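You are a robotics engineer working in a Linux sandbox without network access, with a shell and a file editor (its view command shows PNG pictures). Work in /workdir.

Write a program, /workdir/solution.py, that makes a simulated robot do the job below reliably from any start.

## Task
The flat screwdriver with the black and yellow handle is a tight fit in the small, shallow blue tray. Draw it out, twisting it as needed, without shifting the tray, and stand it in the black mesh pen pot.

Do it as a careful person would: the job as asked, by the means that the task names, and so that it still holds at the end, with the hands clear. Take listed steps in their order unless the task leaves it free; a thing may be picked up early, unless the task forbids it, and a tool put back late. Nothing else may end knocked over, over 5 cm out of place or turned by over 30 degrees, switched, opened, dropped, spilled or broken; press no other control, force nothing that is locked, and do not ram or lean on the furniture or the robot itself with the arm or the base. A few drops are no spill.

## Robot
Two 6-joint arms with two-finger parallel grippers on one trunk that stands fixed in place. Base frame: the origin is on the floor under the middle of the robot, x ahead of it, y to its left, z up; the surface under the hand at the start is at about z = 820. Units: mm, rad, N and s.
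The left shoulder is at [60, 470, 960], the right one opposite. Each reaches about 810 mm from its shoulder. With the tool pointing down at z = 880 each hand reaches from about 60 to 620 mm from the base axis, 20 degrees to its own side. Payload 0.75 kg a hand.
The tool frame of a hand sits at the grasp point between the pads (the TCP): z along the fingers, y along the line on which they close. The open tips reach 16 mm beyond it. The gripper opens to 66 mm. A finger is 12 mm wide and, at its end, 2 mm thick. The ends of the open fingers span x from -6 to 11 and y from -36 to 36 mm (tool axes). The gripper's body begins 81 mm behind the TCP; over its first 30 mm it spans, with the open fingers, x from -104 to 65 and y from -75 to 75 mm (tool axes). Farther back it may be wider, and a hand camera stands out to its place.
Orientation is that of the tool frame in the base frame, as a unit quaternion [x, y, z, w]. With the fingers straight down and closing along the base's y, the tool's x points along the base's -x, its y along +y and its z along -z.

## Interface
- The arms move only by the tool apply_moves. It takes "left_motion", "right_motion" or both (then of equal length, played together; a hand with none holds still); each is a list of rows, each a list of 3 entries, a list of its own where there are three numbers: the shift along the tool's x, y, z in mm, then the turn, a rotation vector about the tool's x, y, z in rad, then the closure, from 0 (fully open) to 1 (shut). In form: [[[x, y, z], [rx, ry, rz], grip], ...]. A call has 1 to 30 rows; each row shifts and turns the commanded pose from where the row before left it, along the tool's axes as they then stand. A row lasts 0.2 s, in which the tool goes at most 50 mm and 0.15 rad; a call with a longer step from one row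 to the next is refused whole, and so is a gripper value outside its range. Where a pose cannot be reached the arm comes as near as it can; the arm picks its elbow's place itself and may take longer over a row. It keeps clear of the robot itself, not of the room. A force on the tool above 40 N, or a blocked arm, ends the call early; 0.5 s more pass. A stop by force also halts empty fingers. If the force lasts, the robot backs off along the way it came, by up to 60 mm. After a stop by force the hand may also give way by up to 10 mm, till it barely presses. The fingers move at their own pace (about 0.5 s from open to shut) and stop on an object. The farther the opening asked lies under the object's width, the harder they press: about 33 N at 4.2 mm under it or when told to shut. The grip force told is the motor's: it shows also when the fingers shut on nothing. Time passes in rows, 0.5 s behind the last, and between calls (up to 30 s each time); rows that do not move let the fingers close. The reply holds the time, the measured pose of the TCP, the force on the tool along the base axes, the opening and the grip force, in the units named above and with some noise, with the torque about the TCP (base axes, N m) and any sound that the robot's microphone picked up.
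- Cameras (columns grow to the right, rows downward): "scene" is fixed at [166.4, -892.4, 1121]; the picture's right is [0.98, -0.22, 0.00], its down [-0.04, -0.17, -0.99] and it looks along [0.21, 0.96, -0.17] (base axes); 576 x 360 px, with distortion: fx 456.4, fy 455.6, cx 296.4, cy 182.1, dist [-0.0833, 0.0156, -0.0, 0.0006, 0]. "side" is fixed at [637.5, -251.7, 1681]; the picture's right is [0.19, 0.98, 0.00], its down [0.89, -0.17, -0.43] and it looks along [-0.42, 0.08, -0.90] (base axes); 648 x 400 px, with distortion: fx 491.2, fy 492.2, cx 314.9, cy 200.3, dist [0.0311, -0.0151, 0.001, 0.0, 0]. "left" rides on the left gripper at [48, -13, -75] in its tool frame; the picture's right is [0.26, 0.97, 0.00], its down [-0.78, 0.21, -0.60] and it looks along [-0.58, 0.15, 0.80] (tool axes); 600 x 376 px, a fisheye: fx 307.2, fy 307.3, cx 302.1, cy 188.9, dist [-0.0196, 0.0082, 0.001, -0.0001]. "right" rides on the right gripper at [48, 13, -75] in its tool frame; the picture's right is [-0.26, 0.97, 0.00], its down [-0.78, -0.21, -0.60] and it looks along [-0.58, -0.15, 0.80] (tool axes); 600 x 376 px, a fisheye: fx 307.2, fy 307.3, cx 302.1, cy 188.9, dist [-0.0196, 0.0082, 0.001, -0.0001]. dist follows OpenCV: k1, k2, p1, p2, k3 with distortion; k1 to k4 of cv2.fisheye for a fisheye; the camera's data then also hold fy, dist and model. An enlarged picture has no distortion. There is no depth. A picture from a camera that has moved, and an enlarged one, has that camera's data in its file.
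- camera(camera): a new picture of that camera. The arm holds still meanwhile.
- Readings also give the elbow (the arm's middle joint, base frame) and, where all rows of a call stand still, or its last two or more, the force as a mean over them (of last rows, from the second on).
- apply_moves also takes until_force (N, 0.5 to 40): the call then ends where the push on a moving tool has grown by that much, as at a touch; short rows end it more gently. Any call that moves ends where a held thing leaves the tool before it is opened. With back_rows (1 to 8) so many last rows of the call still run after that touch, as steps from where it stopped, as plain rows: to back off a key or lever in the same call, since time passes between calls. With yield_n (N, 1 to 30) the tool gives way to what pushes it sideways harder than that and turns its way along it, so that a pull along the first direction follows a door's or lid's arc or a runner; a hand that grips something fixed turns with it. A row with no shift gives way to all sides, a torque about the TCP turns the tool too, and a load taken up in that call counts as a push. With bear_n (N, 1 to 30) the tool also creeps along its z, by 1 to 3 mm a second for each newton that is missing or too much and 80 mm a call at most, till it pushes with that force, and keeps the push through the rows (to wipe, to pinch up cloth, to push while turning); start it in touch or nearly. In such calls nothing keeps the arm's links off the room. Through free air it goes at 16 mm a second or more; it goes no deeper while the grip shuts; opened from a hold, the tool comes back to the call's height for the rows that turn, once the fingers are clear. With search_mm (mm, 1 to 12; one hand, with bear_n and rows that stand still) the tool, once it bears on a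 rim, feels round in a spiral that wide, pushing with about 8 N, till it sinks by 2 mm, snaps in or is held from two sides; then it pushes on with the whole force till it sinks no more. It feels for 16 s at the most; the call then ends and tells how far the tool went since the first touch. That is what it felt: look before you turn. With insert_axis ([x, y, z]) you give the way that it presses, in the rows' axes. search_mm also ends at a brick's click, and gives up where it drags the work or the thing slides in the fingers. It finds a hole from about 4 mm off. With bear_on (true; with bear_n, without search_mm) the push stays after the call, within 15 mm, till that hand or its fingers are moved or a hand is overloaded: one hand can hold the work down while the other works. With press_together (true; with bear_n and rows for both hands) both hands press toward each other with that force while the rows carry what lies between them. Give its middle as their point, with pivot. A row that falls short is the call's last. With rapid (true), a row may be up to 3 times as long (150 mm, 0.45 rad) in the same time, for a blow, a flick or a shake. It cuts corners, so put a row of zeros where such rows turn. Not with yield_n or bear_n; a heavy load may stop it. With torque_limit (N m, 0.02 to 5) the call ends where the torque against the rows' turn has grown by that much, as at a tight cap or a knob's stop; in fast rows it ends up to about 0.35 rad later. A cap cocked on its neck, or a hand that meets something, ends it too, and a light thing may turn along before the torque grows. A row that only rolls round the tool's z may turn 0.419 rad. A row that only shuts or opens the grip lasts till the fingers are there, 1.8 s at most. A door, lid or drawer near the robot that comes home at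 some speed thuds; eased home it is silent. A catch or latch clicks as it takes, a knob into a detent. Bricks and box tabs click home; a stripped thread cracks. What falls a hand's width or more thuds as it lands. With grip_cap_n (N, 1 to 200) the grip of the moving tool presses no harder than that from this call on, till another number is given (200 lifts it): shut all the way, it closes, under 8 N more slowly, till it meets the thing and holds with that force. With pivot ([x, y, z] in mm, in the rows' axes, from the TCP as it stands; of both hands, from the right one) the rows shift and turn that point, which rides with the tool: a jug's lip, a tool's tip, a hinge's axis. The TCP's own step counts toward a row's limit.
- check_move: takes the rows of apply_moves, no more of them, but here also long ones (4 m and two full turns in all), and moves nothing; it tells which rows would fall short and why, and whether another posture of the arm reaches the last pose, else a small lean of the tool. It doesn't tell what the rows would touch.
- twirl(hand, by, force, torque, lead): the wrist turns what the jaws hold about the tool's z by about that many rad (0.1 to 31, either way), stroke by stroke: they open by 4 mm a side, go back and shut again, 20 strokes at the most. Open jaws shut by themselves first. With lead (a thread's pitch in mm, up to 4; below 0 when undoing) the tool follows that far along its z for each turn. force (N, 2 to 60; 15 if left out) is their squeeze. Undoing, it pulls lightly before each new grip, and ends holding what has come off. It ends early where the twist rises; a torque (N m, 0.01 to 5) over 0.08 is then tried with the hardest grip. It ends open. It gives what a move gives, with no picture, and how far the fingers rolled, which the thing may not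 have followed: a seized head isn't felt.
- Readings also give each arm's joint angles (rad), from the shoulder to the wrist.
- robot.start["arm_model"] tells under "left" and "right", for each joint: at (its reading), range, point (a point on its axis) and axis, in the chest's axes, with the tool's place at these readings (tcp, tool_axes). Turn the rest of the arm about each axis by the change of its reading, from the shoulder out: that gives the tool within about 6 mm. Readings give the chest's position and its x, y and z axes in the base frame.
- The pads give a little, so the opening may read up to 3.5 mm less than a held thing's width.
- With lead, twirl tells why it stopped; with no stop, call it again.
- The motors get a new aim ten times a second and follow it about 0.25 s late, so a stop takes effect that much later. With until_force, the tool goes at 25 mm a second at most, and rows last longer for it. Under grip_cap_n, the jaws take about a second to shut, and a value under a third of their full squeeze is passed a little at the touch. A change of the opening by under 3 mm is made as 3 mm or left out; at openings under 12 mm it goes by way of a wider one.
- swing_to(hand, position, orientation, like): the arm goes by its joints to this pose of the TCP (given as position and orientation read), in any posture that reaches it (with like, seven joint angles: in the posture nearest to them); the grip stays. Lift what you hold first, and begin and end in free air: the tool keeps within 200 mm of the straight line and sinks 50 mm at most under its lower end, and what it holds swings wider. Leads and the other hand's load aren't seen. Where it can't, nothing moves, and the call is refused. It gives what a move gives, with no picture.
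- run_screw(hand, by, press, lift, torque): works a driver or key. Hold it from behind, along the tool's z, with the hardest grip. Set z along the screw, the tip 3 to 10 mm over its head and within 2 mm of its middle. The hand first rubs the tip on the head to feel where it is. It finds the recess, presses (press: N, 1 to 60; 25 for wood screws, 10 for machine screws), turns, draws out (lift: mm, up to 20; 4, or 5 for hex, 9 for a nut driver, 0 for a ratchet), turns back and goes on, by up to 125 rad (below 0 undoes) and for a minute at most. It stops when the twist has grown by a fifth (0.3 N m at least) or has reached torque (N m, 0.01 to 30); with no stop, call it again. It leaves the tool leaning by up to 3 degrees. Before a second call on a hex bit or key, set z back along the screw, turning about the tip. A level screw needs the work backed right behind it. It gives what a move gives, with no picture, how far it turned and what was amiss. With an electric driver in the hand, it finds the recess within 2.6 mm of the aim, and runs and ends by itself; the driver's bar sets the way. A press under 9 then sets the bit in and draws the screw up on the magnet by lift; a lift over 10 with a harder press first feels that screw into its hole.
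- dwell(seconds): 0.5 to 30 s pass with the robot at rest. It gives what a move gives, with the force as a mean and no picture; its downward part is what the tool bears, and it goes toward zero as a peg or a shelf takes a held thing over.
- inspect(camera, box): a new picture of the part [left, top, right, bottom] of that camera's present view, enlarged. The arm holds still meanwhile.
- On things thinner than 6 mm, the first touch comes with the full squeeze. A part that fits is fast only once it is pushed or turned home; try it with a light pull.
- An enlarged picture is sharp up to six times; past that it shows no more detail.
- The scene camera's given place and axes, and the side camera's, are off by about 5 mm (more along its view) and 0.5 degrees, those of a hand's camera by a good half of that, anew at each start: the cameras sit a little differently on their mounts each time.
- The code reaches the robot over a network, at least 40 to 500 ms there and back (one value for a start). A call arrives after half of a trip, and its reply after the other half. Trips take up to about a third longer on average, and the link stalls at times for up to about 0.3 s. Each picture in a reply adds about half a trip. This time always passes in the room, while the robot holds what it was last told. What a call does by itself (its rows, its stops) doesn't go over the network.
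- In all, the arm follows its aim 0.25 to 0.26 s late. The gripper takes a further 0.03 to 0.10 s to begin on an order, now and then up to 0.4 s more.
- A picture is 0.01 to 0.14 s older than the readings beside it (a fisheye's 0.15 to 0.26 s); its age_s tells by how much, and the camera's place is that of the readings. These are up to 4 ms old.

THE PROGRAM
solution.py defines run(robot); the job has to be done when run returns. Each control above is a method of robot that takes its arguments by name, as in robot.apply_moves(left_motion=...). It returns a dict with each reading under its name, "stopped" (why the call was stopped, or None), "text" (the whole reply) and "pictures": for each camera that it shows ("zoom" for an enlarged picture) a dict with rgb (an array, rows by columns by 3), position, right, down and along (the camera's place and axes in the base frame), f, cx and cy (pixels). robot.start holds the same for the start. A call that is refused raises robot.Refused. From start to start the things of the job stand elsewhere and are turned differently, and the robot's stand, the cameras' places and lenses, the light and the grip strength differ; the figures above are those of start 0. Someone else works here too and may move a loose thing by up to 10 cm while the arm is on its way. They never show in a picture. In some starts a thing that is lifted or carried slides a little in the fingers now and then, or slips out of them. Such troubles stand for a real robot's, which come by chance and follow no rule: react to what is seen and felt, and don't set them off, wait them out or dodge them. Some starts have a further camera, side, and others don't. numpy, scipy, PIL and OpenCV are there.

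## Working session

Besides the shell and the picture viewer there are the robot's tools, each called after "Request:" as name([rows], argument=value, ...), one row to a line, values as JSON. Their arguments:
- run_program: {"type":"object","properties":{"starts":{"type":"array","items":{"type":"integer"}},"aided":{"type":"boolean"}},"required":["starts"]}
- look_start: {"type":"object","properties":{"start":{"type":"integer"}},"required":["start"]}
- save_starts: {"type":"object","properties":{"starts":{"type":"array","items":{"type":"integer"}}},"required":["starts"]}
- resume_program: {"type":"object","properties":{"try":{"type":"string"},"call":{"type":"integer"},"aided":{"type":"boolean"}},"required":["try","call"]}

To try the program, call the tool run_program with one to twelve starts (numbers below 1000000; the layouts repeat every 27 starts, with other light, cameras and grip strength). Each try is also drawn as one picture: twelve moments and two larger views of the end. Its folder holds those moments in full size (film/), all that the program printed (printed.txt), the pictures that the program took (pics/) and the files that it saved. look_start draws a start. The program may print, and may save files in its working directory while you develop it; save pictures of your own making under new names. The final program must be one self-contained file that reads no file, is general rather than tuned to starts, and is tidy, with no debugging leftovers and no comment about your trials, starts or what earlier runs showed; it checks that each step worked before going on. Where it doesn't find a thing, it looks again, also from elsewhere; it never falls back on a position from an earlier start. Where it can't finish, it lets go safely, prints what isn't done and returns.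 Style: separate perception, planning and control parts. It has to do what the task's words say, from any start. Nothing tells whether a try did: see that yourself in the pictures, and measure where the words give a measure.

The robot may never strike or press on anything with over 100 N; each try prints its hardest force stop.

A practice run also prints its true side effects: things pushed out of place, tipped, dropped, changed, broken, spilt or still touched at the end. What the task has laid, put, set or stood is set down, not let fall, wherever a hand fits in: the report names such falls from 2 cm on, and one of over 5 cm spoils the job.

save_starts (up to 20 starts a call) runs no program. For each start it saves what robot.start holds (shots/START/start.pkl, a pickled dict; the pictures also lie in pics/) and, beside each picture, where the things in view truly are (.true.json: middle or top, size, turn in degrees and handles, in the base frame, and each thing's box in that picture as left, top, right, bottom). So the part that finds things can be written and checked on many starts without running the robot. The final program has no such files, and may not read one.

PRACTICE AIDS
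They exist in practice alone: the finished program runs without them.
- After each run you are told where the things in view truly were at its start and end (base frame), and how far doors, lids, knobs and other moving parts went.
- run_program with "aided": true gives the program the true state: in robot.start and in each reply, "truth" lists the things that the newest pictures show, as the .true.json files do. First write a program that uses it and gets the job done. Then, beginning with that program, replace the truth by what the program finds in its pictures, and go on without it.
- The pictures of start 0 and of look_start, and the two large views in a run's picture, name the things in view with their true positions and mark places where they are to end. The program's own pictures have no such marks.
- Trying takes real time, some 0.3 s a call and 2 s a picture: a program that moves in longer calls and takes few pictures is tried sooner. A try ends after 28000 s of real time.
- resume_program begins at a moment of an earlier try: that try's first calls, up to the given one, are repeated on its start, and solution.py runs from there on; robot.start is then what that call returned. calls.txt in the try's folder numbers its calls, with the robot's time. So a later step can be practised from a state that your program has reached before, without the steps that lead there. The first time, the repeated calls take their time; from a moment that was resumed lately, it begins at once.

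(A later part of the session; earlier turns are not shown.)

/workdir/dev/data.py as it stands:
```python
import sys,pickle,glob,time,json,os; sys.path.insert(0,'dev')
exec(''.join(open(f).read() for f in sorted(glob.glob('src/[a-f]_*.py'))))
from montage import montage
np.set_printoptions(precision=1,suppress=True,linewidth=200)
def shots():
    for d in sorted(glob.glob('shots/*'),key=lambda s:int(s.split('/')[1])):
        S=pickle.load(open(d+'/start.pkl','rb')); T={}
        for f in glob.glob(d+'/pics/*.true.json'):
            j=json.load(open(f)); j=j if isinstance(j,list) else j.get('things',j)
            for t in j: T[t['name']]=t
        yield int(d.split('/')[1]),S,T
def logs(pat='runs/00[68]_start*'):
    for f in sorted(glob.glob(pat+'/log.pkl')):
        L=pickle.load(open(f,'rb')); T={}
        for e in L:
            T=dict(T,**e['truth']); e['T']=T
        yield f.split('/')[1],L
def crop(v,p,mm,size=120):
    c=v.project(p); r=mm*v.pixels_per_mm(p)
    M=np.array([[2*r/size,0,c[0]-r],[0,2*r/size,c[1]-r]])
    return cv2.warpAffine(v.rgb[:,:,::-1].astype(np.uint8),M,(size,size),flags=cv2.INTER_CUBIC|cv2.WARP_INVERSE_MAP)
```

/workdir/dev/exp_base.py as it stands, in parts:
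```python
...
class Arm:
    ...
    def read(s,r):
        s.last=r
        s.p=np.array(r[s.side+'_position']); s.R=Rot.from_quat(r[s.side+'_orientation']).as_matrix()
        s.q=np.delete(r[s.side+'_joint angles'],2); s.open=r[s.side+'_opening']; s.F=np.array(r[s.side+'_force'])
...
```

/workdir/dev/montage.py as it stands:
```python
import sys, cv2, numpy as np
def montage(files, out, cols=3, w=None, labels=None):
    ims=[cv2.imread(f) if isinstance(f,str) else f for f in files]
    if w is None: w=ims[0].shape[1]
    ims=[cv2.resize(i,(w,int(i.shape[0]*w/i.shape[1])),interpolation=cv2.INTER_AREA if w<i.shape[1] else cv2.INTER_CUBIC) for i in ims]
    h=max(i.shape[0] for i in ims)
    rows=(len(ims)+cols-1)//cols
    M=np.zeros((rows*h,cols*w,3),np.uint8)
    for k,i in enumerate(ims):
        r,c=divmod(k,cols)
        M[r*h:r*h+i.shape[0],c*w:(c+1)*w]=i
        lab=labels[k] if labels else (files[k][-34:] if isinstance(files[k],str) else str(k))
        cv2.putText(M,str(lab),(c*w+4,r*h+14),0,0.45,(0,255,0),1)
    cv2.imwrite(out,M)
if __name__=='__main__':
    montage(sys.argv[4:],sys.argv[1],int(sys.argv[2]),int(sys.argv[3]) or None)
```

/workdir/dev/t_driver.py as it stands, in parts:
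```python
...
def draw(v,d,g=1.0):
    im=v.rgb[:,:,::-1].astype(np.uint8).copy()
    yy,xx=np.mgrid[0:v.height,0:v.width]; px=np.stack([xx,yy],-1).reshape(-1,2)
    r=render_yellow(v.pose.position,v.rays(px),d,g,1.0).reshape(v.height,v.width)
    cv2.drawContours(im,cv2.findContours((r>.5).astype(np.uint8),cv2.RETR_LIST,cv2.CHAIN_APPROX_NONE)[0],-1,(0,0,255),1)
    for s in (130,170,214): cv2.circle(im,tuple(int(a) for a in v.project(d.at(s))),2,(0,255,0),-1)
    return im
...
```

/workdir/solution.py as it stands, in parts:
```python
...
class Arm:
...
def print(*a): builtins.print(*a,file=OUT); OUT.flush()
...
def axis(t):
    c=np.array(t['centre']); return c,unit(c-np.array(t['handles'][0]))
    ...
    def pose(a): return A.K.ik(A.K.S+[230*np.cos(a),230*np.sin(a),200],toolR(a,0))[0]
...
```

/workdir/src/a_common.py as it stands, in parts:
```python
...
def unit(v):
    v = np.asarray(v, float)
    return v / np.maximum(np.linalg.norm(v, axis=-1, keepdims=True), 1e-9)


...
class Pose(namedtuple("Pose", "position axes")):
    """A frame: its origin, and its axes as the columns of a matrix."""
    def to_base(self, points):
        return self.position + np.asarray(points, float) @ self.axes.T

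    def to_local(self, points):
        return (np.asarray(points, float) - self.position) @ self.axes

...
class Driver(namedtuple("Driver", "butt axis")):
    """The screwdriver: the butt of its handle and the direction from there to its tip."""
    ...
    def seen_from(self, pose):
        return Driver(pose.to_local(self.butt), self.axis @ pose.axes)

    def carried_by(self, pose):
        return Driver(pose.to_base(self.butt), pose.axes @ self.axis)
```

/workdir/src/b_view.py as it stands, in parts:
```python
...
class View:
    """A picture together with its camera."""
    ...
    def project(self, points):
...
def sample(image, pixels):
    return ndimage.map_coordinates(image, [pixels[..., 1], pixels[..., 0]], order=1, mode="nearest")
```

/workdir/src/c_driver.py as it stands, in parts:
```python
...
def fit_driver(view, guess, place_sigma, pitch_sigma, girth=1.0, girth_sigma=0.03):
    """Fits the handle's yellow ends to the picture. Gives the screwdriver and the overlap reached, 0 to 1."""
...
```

View /workdir/dev/m1.png

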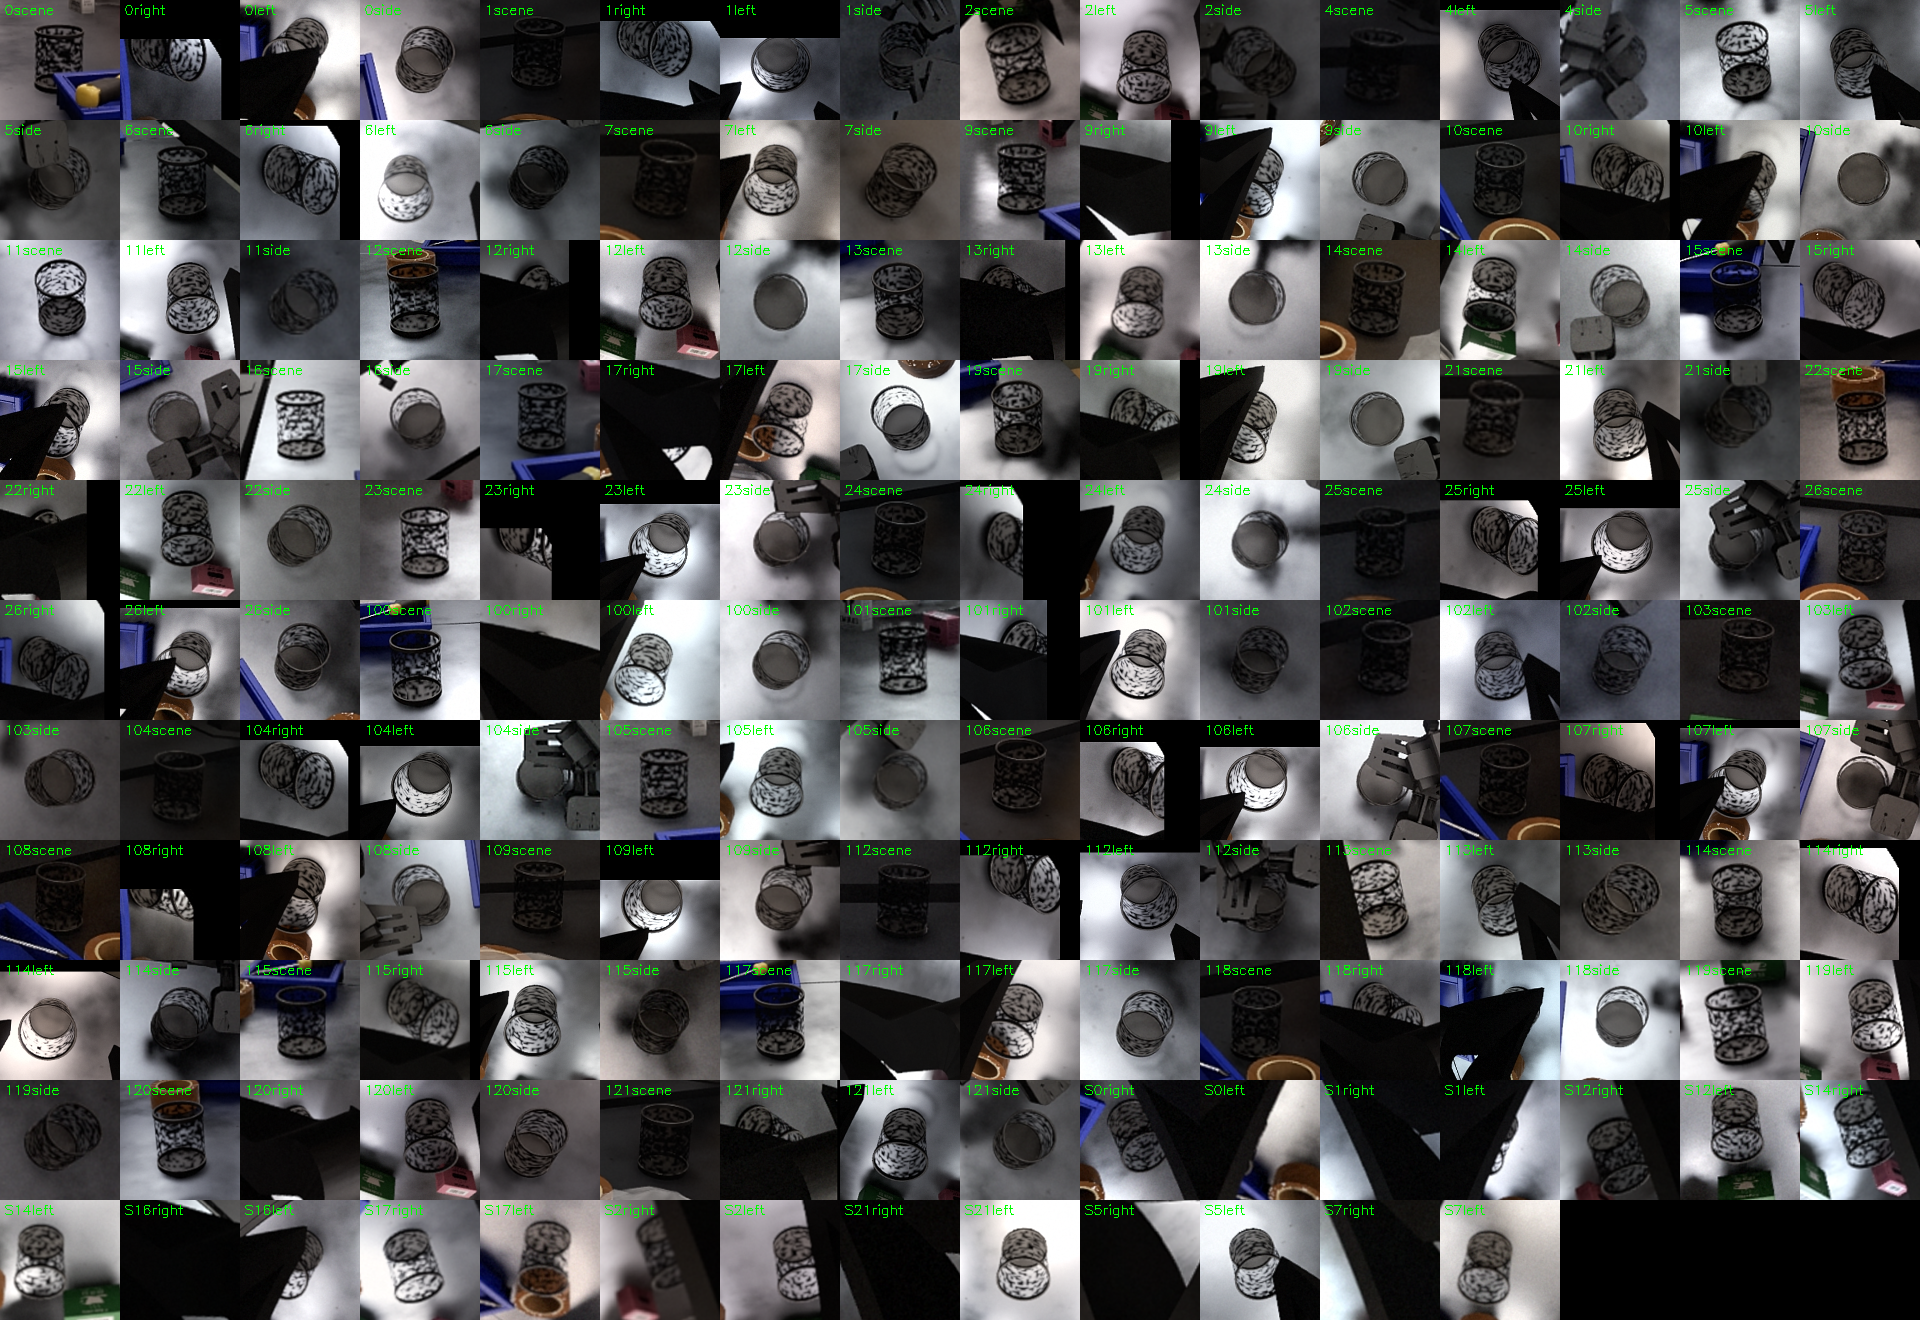

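```bash
cd /workdir && cat > dev/t.py <<'E'
exec(open('dev/data.py').read())
exec('def draw'+open('dev/t_driver.py').read().split('def draw')[1].split("if __name__")[0])
ims=[];lab=[]
for n,L in logs():
    for i,e in enumerate(L):
        if e['tag'] in('grip','lift','pot') and (e['tag']!='pot' or L[i-1]['tag']!='pot'):
            v=View(e['pic'],e['cam']); P=Pose(e['p'],e['R']); ax=unit([-np.cos(.35),0,np.sin(.35)])
            g=Driver(np.array([0,0,3])-53*ax,ax).carried_by(P)
            d,q=fit_driver(v,g,(15,15,15),0.2); l=d.seen_from(P)
            s=-l.butt@l.axis
            print(n,e['tag'],e['cam'],'s',round(s,1),l.at(s),'tip',l.tip,'a',np.degrees([np.arcsin(l.axis[2]),np.arcsin(l.axis[1])]),round(q,2),round(fit_driver.girth,3),e['open'])
            if e['tag']=='pot': ims.append(draw(v,d,fit_driver.girth)); lab.append(n)
montage(ims,'dev/m1.png',4,490,lab)
E
python3 dev/t.py
```

```text
006_start10 grip right s 49.8 [1.8 1.9 5.3] tip [-154.3    4.6   56.3] a [18.1  1. ] 0.83 1.004 31.3
006_start10 lift right s 49.9 [1.7 2.1 5.1] tip [-154.3    5.1   56. ] a [18.1  1. ] 0.84 1.002 31.3
006_start10 lift right s 49.9 [1.3 1.6 3.8] tip [-154.4    4.5   55.3] a [18.3  1. ] 0.83 1.003 31.3
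006_start10 pot right s 49.7 [2.1 0.8 6.1] tip [-153.2    4.4   59.5] a [19.   1.3] 0.85 1.028 31.3
006_start10 pot right s 49.7 [2.1 1.  6.1] tip [-153.3    4.5   59.2] a [18.9  1.2] 0.86 1.028 31.3
006_start10 pot right s 49.7 [2.1 1.  6.1] tip [-153.5    4.5   58.7] a [18.7  1.2] 0.86 1.026 31.3
006_start10 pot right s 49.6 [2.  0.6 5.8] tip [-153.8    4.1   58.3] a [18.6  1.2] 0.86 1.028 31.3
006_start10 pot right s 49.3 [2.1 0.8 6.1] tip [-154.1    4.2   58.4] a [18.5  1.2] 0.86 1.032 31.3
006_start10 pot right s 49.6 [2.1 0.9 6.2] tip [-153.7    4.3   58.5] a [18.6  1.2] 0.86 1.031 31.3
006_start10 pot right s 49.9 [2.  1.  5.9] tip [-153.7    4.4   57.8] a [18.4  1.2] 0.86 1.034 31.3
006_start10 pot right s 49.5 [2. 1. 6.] tip [-154.1    4.7   57.8] a [18.3  1.3] 0.86 1.036 31.3
006_start10 pot right s 49.7 [2.  0.9 6. ] tip [-154.2    4.7   56.8] a [18.   1.3] 0.86 1.036 31.3
006_start9 grip right s 53.5 [1.2 2.9 3.7] tip [-149.6   -3.8   58.2] a [19.8 -2.4] 0.81 1.013 31.4
006_start9 lift right s 53.3 [1.4 2.5 4.2] tip [-149.4   -4.6   59.3] a [20.  -2.5] 0.82 1.011 31.4
006_start9 lift right s 53.7 [0.9 2.5 2.9] tip [-149.5   -5.1   58. ] a [20.1 -2.7] 0.81 1.013 31.4
006_start9 pot right s 52.4 [2.3 2.4 6.7] tip [-150.    -4.4   60.4] a [19.4 -2.4] 0.85 1.047 31.4
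006_start9 pot right s 51.9 [2.3 2.5 6.9] tip [-150.3   -4.7   60.9] a [19.5 -2.5] 0.86 1.046 31.4
006_start9 pot right s 52.6 [2.2 2.5 6.5] tip [-149.7   -4.7   60.5] a [19.6 -2.6] 0.86 1.046 31.4
006_start9 pot right s 52.6 [2.2 2.4 6.6] tip [-150.    -5.1   59.7] a [19.2 -2.7] 0.85 1.048 31.4
006_start9 pot right s 52.6 [2.4 2.2 7.1] tip [-149.7   -5.1   60.5] a [19.3 -2.6] 0.85 1.049 31.4
006_start9 pot right s 52.6 [2.3 2.2 6.8] tip [-149.8   -4.9   60.3] a [19.3 -2.5] 0.86 1.05 31.4
006_start9 pot right s 52.9 [2.2 2.1 6.7] tip [-149.8   -5.2   59.4] a [19.1 -2.6] 0.86 1.052 31.4
006_start9 pot right s 53.0 [2.1 2.5 6.5] tip [-150.5   -4.    57.5] a [18.5 -2.3] 0.85 1.052 31.4
006_start9 pot right s 53.2 [2.  2.2 6.3] tip [-150.6   -4.3   56.5] a [18.2 -2.3] 0.85 1.045 31.4
008_start0 grip right s 46.5 [2.7 0.4 7.2] tip [-154.3   12.    64.7] a [20.1  4. ] 0.85 0.992 31.5
008_start0 lift right s 45.8 [2.8 0.9 7.6] tip [-155.2   12.9   64. ] a [19.6  4.1] 0.84 0.998 31.5
008_start0 pot right s 46.8 [ 3.5 -0.6  9.6] tip [-153.1   11.    66.9] a [20.  4.] 0.88 1.033 31.5
008_start1 grip right s 49.7 [ 4.2  1.8 10.5] tip [-148.7    9.9   70.1] a [21.3  2.8] 0.83 0.998 31.4
008_start1 lift right s 48.8 [ 5.1  1.5 11.5] tip [-146.    8.   78.] a [23.7  2.2] 0.83 1.012 31.4
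008_start1 pot right s 47.8 [ 5.6 -0.6 12.6] tip [-146.4    3.3   79.7] a [23.8  1.3] 0.88 1.049 31.2
008_start12 grip right s 46.0 [1.4 3.4 4.7] tip [-158.4   -0.2   56.1] a [17.8 -1.2] 0.84 0.992 31.3
008_start12 lift right s 45.7 [1.7 3.5 5.5] tip [-158.4    0.1   57.2] a [17.9 -1.2] 0.84 1.007 31.3
008_start12 grip left s 50.0 [ 1.1 -3.7  3.2] tip [-142.8   17.6   78.9] a [27.5  7.5] 0.87 0.983 33.5
008_start12 lift left s 49.0 [ 1.4 -3.5  3.7] tip [-144.2   18.4   78.1] a [26.8  7.6] 0.85 0.994 33.5
008_start12 pot left s 47.3 [ 2.5 -4.2  6.2] tip [-145.4   15.5   80.5] a [26.5  6.8] 0.87 1.054 33.3
008_start14 grip right s 48.5 [ 3.7 -2.5 10. ] tip [-151.5   -5.7   67.4] a [20.3 -1.1] 0.84 0.993 31.5
008_start14 lift right s 47.8 [ 3.9 -2.6 10.5] tip [-152.4   -5.3   67.2] a [20.  -0.9] 0.83 1.016 31.3
008_start14 grip left s 54.2 [0.1 1.  0.1] tip [-146.5   10.1   63. ] a [23.2  3.3] 0.61 0.948 31.3
008_start14 lift left s 52.9 [ 2.1 -1.3  4.1] tip [-141.6   -2.7   77.1] a [26.9 -0.5] 0.78 0.974 31.3
008_start14 pot left s 51.0 [ 4.4 -1.2  7.6] tip [-137.    -3.    88.8] a [29.9 -0.6] 0.85 1.025 30.8
008_start16 grip right s 46.7 [ 1.5 -0.7  4.6] tip [-157.1    6.3   57.3] a [18.4  2.4] 0.84 0.994 31.4
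008_start16 lift right s 46.2 [ 1.8 -1.   4.9] tip [-154.9    4.1   64.5] a [20.8  1.7] 0.84 1.007 31.4
008_start16 pot right s 48.4 [ 2.9 -0.2  5.3] tip [-142.9    0.6   83.9] a [28.3  0.3] 0.9 1.043 31.1
008_start17 grip right s 46.1 [2.3 2.7 6.6] tip [-156.3    4.    61.5] a [19.1  0.5] 0.83 0.976 31.2
008_start17 lift right s 45.2 [2.4 2.6 7.1] tip [-157.7    4.7   60.7] a [18.5  0.7] 0.84 1.001 31.2
008_start17 grip left s 10.1 [ 6.2  2.9 22.7] tip [-189.5   32.1   72.2] a [14.   8.2] 0.5 0.916 23.9
008_start17 lift left s 8.3 [ 6.4  3.4 24.6] tip [-191.6   32.6   71.9] a [13.3  8.1] 0.5 0.93 23.9
008_start17 pot left s 10.0 [ 9.4  0.8 24.5] tip [-180.6  -11.5   97.9] a [21.1 -3.4] 0.5 0.962 23.8
008_start2 grip right s 49.4 [-0.8  1.9 -2.5] tip [-156.7    5.7   50.1] a [18.6  1.3] 0.84 1.011 30.9
008_start2 lift right s 49.7 [-0.9  1.6 -2.7] tip [-156.4    5.4   50.1] a [18.8  1.3] 0.83 1.012 30.9
008_start2 grip left s 54.7 [ 1.  -2.   2.1] tip [-145.    -6.3   65.7] a [23.5 -1.6] 0.76 0.992 32.0
008_start2 lift left s 54.6 [ 0.8 -2.2  1.7] tip [-145.9   -8.    63.8] a [22.9 -2.1] 0.76 0.996 32.0
008_start2 pot left s 54.1 [ 2.1 -2.   4.7] tip [-145.2   -8.4   66.6] a [22.8 -2.3] 0.81 1.036 31.6
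008_start21 grip right s 53.0 [-1.9 -0.9 -5.4] tip [-153.9    4.7   47.3] a [19.1  2. ] 0.83 0.991 31.4
008_start21 lift right s 53.0 [-2.  -0.7 -5.5] tip [-153.8    4.5   47.7] a [19.3  1.8] 0.83 1.003 31.4
008_start21 grip left s 59.3 [ 1.2 -3.2  1.6] tip [-138.4  -21.4   65.9] a [24.5 -6.8] 0.78 0.998 32.5
008_start21 lift left s 59.5 [ 1.1 -3.3  1.4] tip [-138.4  -21.    65.5] a [24.5 -6.6] 0.79 0.997 32.5
008_start21 pot left s 58.5 [ 2.  -4.1  3. ] tip [-138.4  -23.9   67.1] a [24.3 -7.3] 0.82 1.025 32.5
008_start5 grip right s 49.6 [ 4.5 -0.2 11.3] tip [-147.6  -17.7   71.4] a [21.4 -6.1] 0.83 1.005 32.3
008_start5 lift right s 49.7 [ 4.5  0.1 11.5] tip [-147.6  -17.1   71.3] a [21.3 -6. ] 0.82 1.01 32.3
008_start5 grip left s 53.1 [ 0.1 -2.9 -0.1] tip [-145.3   -7.6   68.6] a [25.3 -1.7] 0.81 0.988 31.5
008_start5 lift left s 52.8 [ 0.  -2.6 -0.2] tip [-146.1   -8.3   67.6] a [24.9 -2. ] 0.8 0.997 31.5
008_start5 pot left s 52.1 [ 1.3 -3.2  2.3] tip [-144.9  -10.1   71.5] a [25.3 -2.5] 0.85 1.032 31.5
008_start7 grip right s 50.1 [-1.3 -2.6 -3.9] tip [-157.1   -1.1   47.1] a [18.2  0.5] 0.84 1.002 30.9
008_start7 lift right s 49.7 [-1.4 -2.5 -4.1] tip [-157.6   -0.7   46.7] a [18.   0.7] 0.83 1.015 30.9
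008_start7 grip left s 54.1 [ 2.3 -0.1  4.6] tip [-141.4   -2.6   74.8] a [26.  -0.9] 0.79 1.003 30.6
008_start7 lift left s 53.8 [2.2 0.  4.7] tip [-142.2   -3.2   73.8] a [25.6 -1.1] 0.77 1.008 30.6
008_start7 pot left s 55.0 [ 3.1 -0.9  6.2] tip [-138.8   -3.9   77.8] a [26.8 -1.1] 0.82 1.018 30.6
```

View /workdir/dev/m1.png

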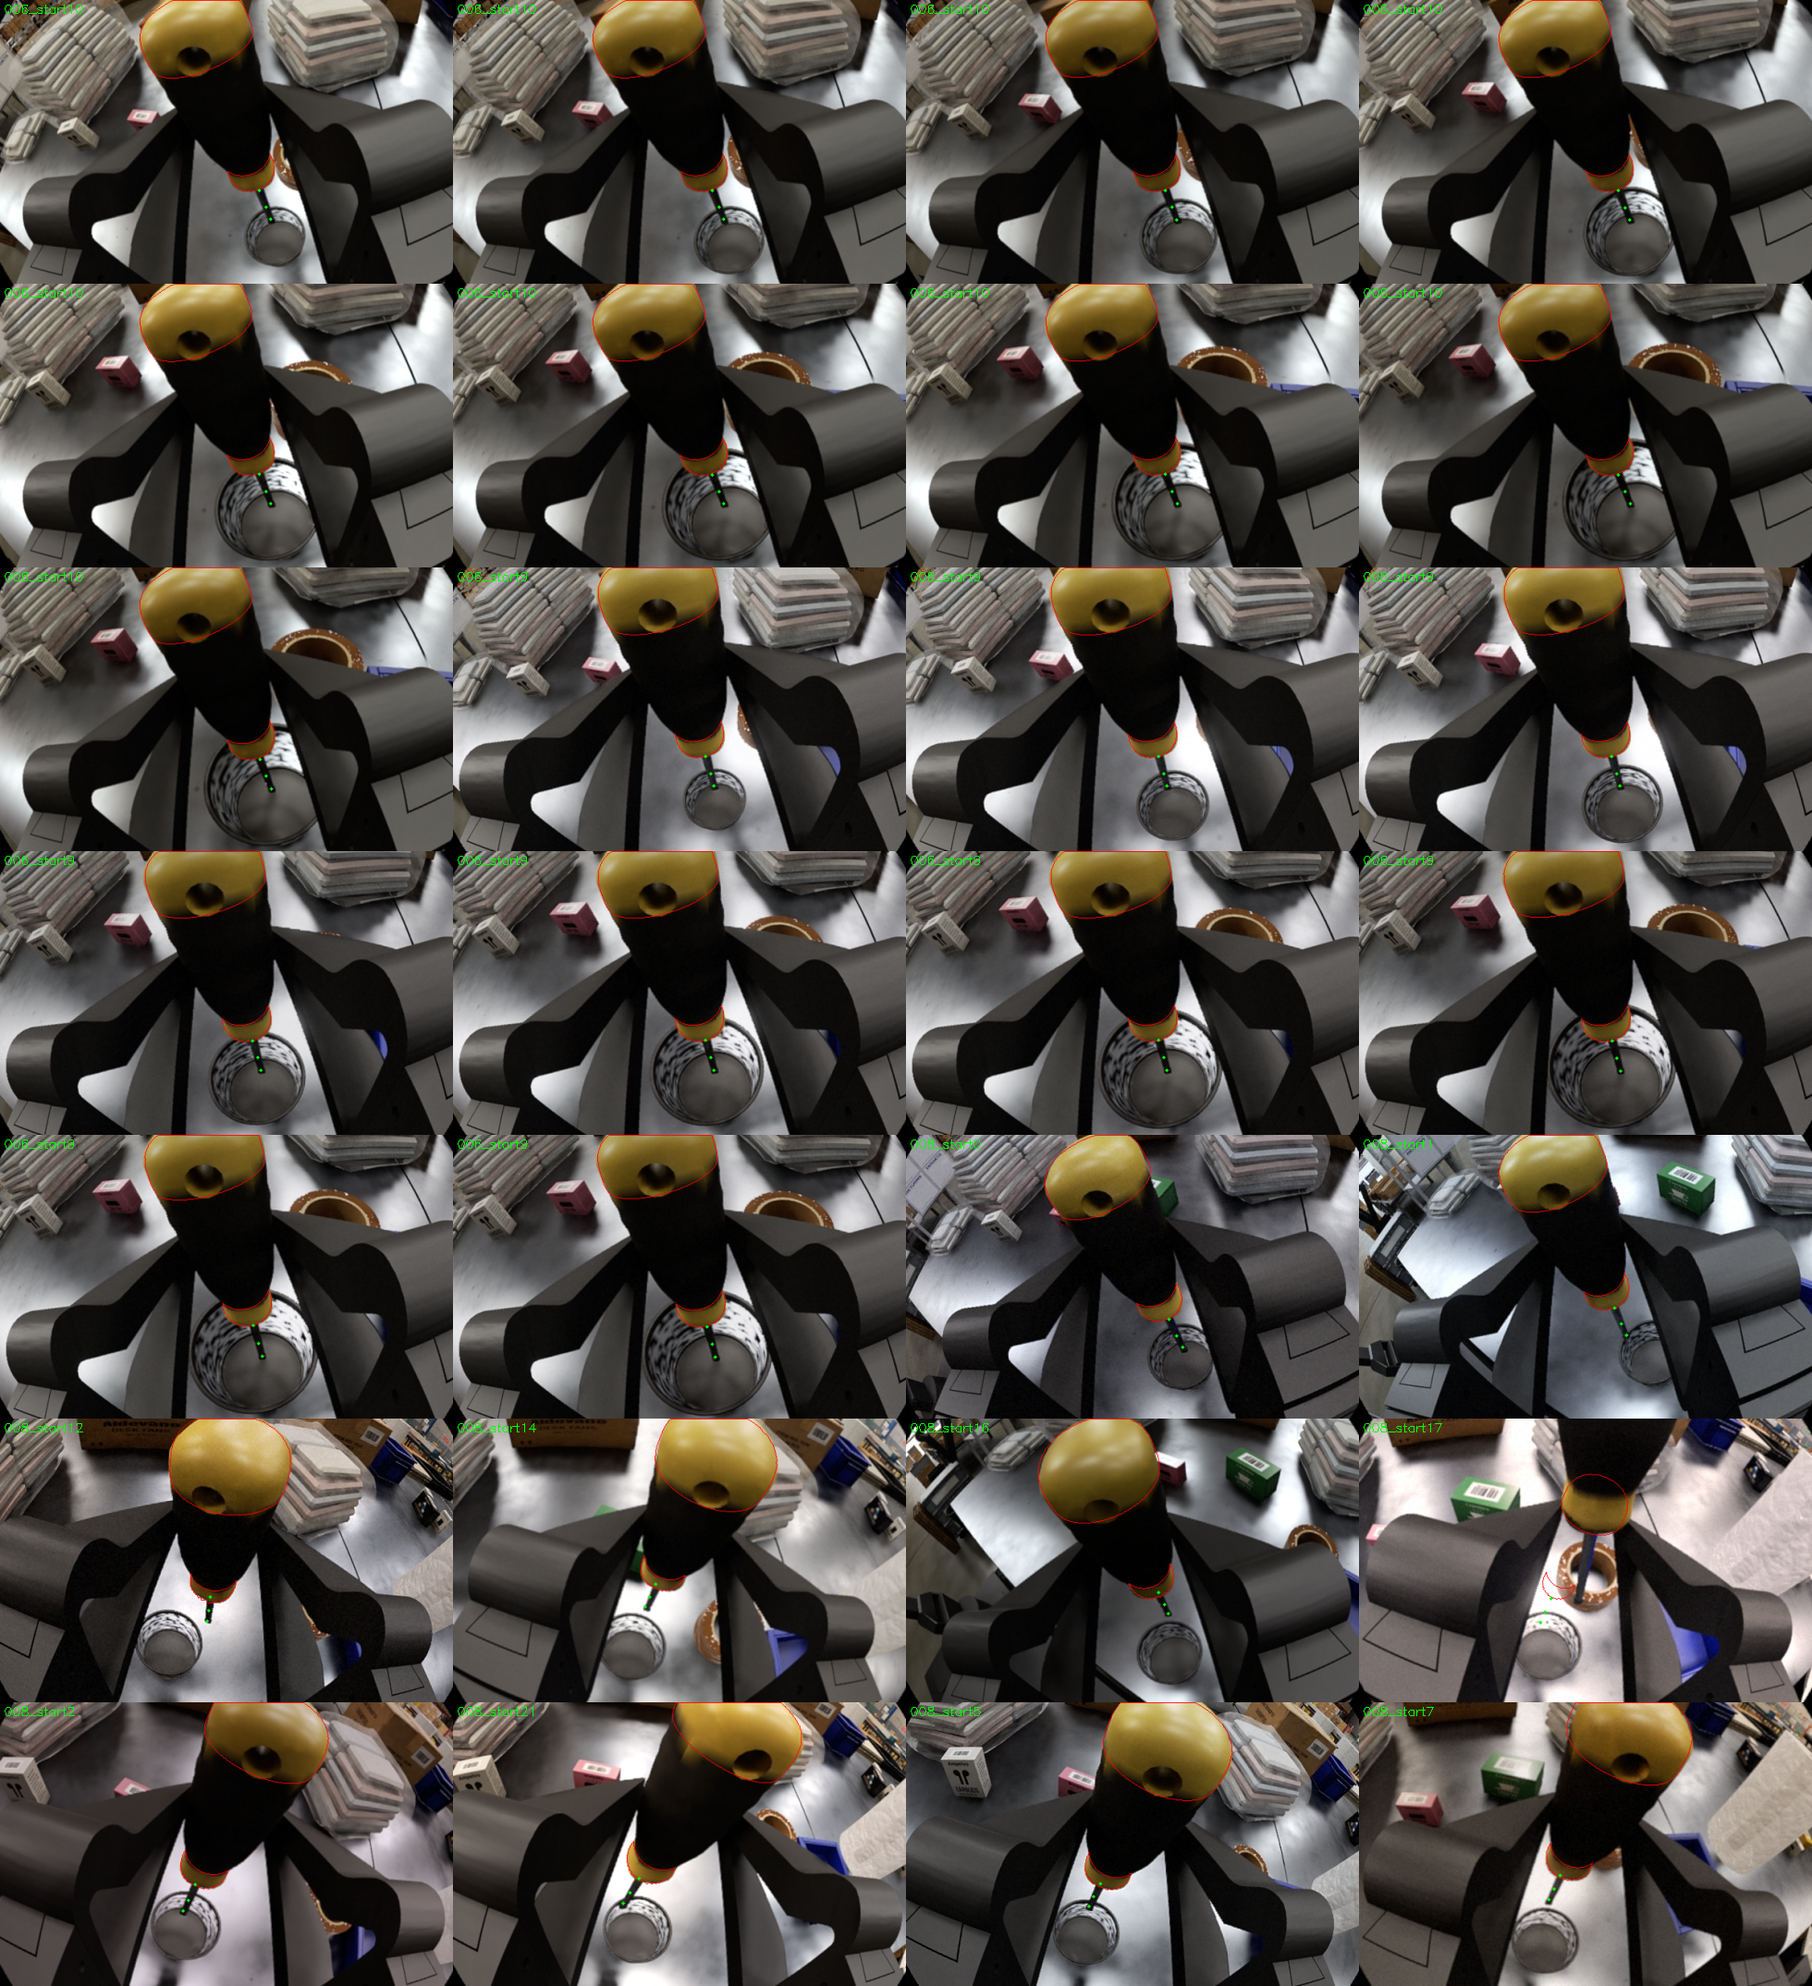

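```bash
cd /workdir && cat > dev/t.py <<'E'
exec(open('dev/data.py').read())
ims=[];lab=[]
for n,L in logs('runs/008_start[12]'):
    for i,e in enumerate(L):
        if (e['tag'] in('app','tapp') and L[i-1]['tag']!=e['tag']) or (e['tag']=='survey' and e['cam']=='right'):
            v=View(e['pic'],e['cam']); P=Pose(e['p'],e['R']); print(P.to_local(v.pose.position),e['open'])
            im=(255*(v.rgb[:,:,::-1]/255)**0.5).astype(np.uint8); im=cv2.resize(im,None,fx=3,fy=3,interpolation=cv2.INTER_CUBIC)
            for sg in (1,-1):
                h=e['open']/2
                for p in ([-5.5,h,16],[5.5,h,16],[5.5,h+2,16],[-11,h,0],[-17.5,h,-20],[11,h,0]):
                    cv2.circle(im,tuple((v.project(P.to_base(np.array(p)*[1,sg,1]))*3+1).astype(int)),3,(0,255,0),-1)
            ims.append(im[150:950,350:1500]); lab.append(n)
montage(ims[:4],'dev/m1.png',2,950,lab)
E
python3 dev/t.py
```

```text
[ 48.9  12.8 -74.4] 65.9
[ 49.3  13.1 -73.7] 53.0
[ 48.2  14.1 -74.8] 66.0
[ 47.2  13.3 -72.8] 53.0
[ 47.9 -13.5 -74.2] 53.0
```

View /workdir/dev/m1.png

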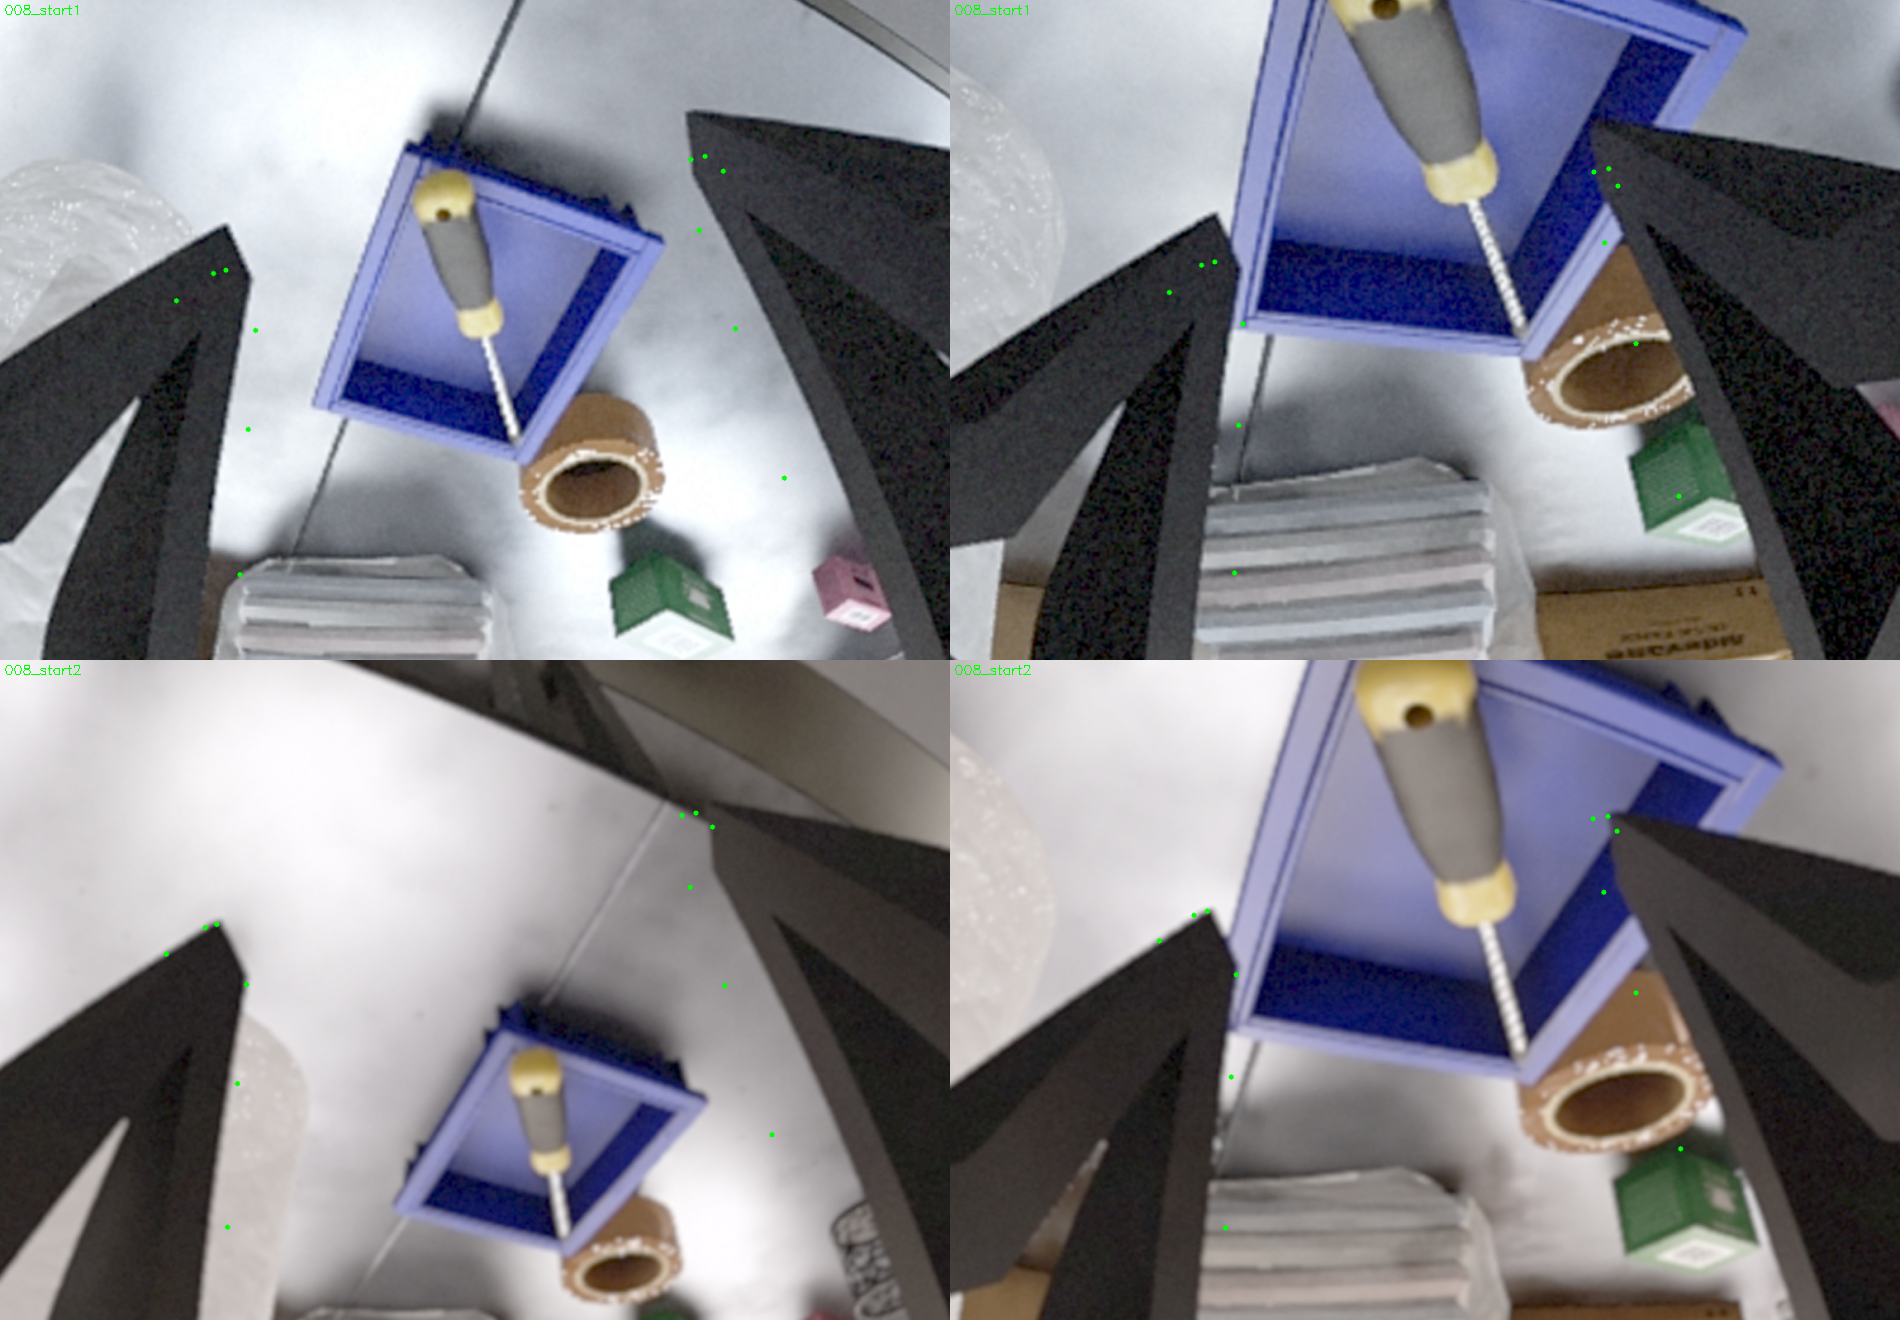

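```bash
cd /workdir && cat > dev/cal_finger.py <<'E'
exec(open('dev/data.py').read())
D=[]
for n,S,T in shots():
    for c in('left','right'):
        v=View(S['pictures'][c],c); P=Pose(np.array(S[c+'_position']),Rotation.from_quat(S[c+'_orientation']).as_matrix())
        v.pose=Pose(P.to_local(v.pose.position),P.axes.T@v.pose.axes)
        D.append(dict(v=v,h=S[c+'_opening']/2,L=cv2.GaussianBlur(np.log(v.rgb.mean(2)+12),(0,0),0.8),n=f'{n}{c}'))
for c in('left','right'):
    A=np.array([np.r_[d['v'].pose.position,d['v'].pose.axes.T.ravel()*1000] for d in D if d['v'].name==c]); print(A.mean(0),A.std(0))
def outline(m,h):
    C=np.array([[m[0],m[1],-4],[m[2],0,16],[m[3],0,16],[m[4],m[5],-20]])+[0,h,0]
    P=[];T=[]
    for a,b,k in((0,1,10),(1,2,6),(2,3,12)):
        t=np.linspace(.15,.85,k)[:,None]; P.append(C[a]+t*(C[b]-C[a])); T.append(np.tile(unit(C[b]-C[a]),(k,1)))
    P=np.concatenate(P);T=np.concatenate(T)
    return np.r_[P,P*[1,-1,1]],np.r_[T,-T*[1,-1,1]]
def normals(v,P,T):
    t=unit(v.project(P+T)-v.project(P)); return np.stack([-t[:,1],t[:,0]],1)
m=np.array([13,6,5.5,-5.5,-14,0.])
g=np.arange(-8,8.1,1); G=np.stack(np.meshgrid(g,g,g,indexing='ij'),-1).reshape(-1,3)
for it in range(3):
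  for d in D:
    v=d['v']; P,T=outline(m,d['h']); N=normals(v,P,T)
    if it==0 or it==2:
        uv=v.project(P[None]-G[:,None]); sc=np.clip(sample(d['L'],uv+2*N)-sample(d['L'],uv-2*N),-.5,.8).mean(1)-0.001*(G**2).sum(1); d['s']=G[sc.argmax()]; d['q']=sc.max()
    uv=v.project(P-d['s']); ts=np.arange(-5,5.1,.25); val=sample(cv2.GaussianBlur(v.rgb.mean(2),(0,0),.7)**.7,uv[:,None]+ts[:,None]*N[:,None]); gr=val[:,4:]-val[:,:-4]
    d['E']=uv+ts[gr.argmax(1)+2][:,None]*N; d['N']=N; d['ok']=gr.max(1)>1.0
  def res(x):
    return np.concatenate([((d['v'].project(outline(x[:6],d['h'])[0]-x[6+3*i:9+3*i])-d['E'])*d['N']).sum(1)*d['ok'] for i,d in enumerate(D)]+[x[6:]/6])
  x=np.r_[m,np.ravel([d['s'] for d in D])]
  x=least_squares(res,x,loss='soft_l1',f_scale=.5,max_nfev=8).x; m=x[:6]; Sx=x[6:].reshape(-1,3)
  for d,s in zip(D,Sx): d['s']=s
  print(m,Sx[::2].mean(0),Sx[1::2].mean(0),Sx.std(0),np.abs(Sx).max(0),np.median(np.abs(res(x))),np.sort([d['q'] for d in D])[:6]*10,flush=True)
ims=[]
for d in D[:24]:
    im=cv2.resize((255*(d['v'].rgb[:,:,::-1]/255)**0.5).astype(np.uint8),None,fx=2,fy=2)
    for p in d['v'].project(outline(m,d['h'])[0]-d['s']): cv2.circle(im,tuple((p*2+.5).round().astype(int)),2,(0,255,0),-1)
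    ims.append(im[100:600,200:1000])
montage(ims,'dev/m1.png',4,480,[d['n']+str(d['s']) for d in D])
E
time python3 dev/cal_finger.py
```

```text
[  48.2  -12.7  -75.1  256.1  966.6   -0.4 -775.9  205.4 -596.5 -576.5  153.1  802.6] [0.2 0.2 0.1 1.  0.3 1.2 0.9 0.9 1.  1.1 1.1 0.8]
[  48.2   12.9  -74.6 -256.   966.7   -0.1 -775.9 -205.5 -596.4 -576.6 -152.6  802.7] [0.6 0.6 0.1 1.  0.3 1.1 0.7 1.  0.9 0.8 1.1 0.7]
[ 11.1   7.6   6.3  -4.6 -14.    1.3] [-3.5  0.9  3.2] [-3.  -0.7  2.2] [2.3 2.3 2.6] [8.4 7.  7.7] 0.49488945104489224 [4.  4.  4.1 4.1 4.1 4.3]
[  8.7  12.4   5.7  -4.4 -16.7   3.1] [-3.4  0.6  0.8] [-3.  -0.5  0.3] [2.4 2.3 2.8] [8.9 6.9 7.4] 0.2447464984738406 [4.  4.  4.1 4.1 4.1 4.3]
[  8.7  12.6   5.9  -4.3 -16.5   3.1] [-3.3  0.7  1. ] [-2.8 -0.5  0.3] [2.5 2.2 2.9] [8.8 6.9 7.3] 0.2550151069499249 [4.8 5.6 6.3 6.6 6.9 7. ]
real	1m20.610s
user	1m21.751s
sys	0m3.062s
```

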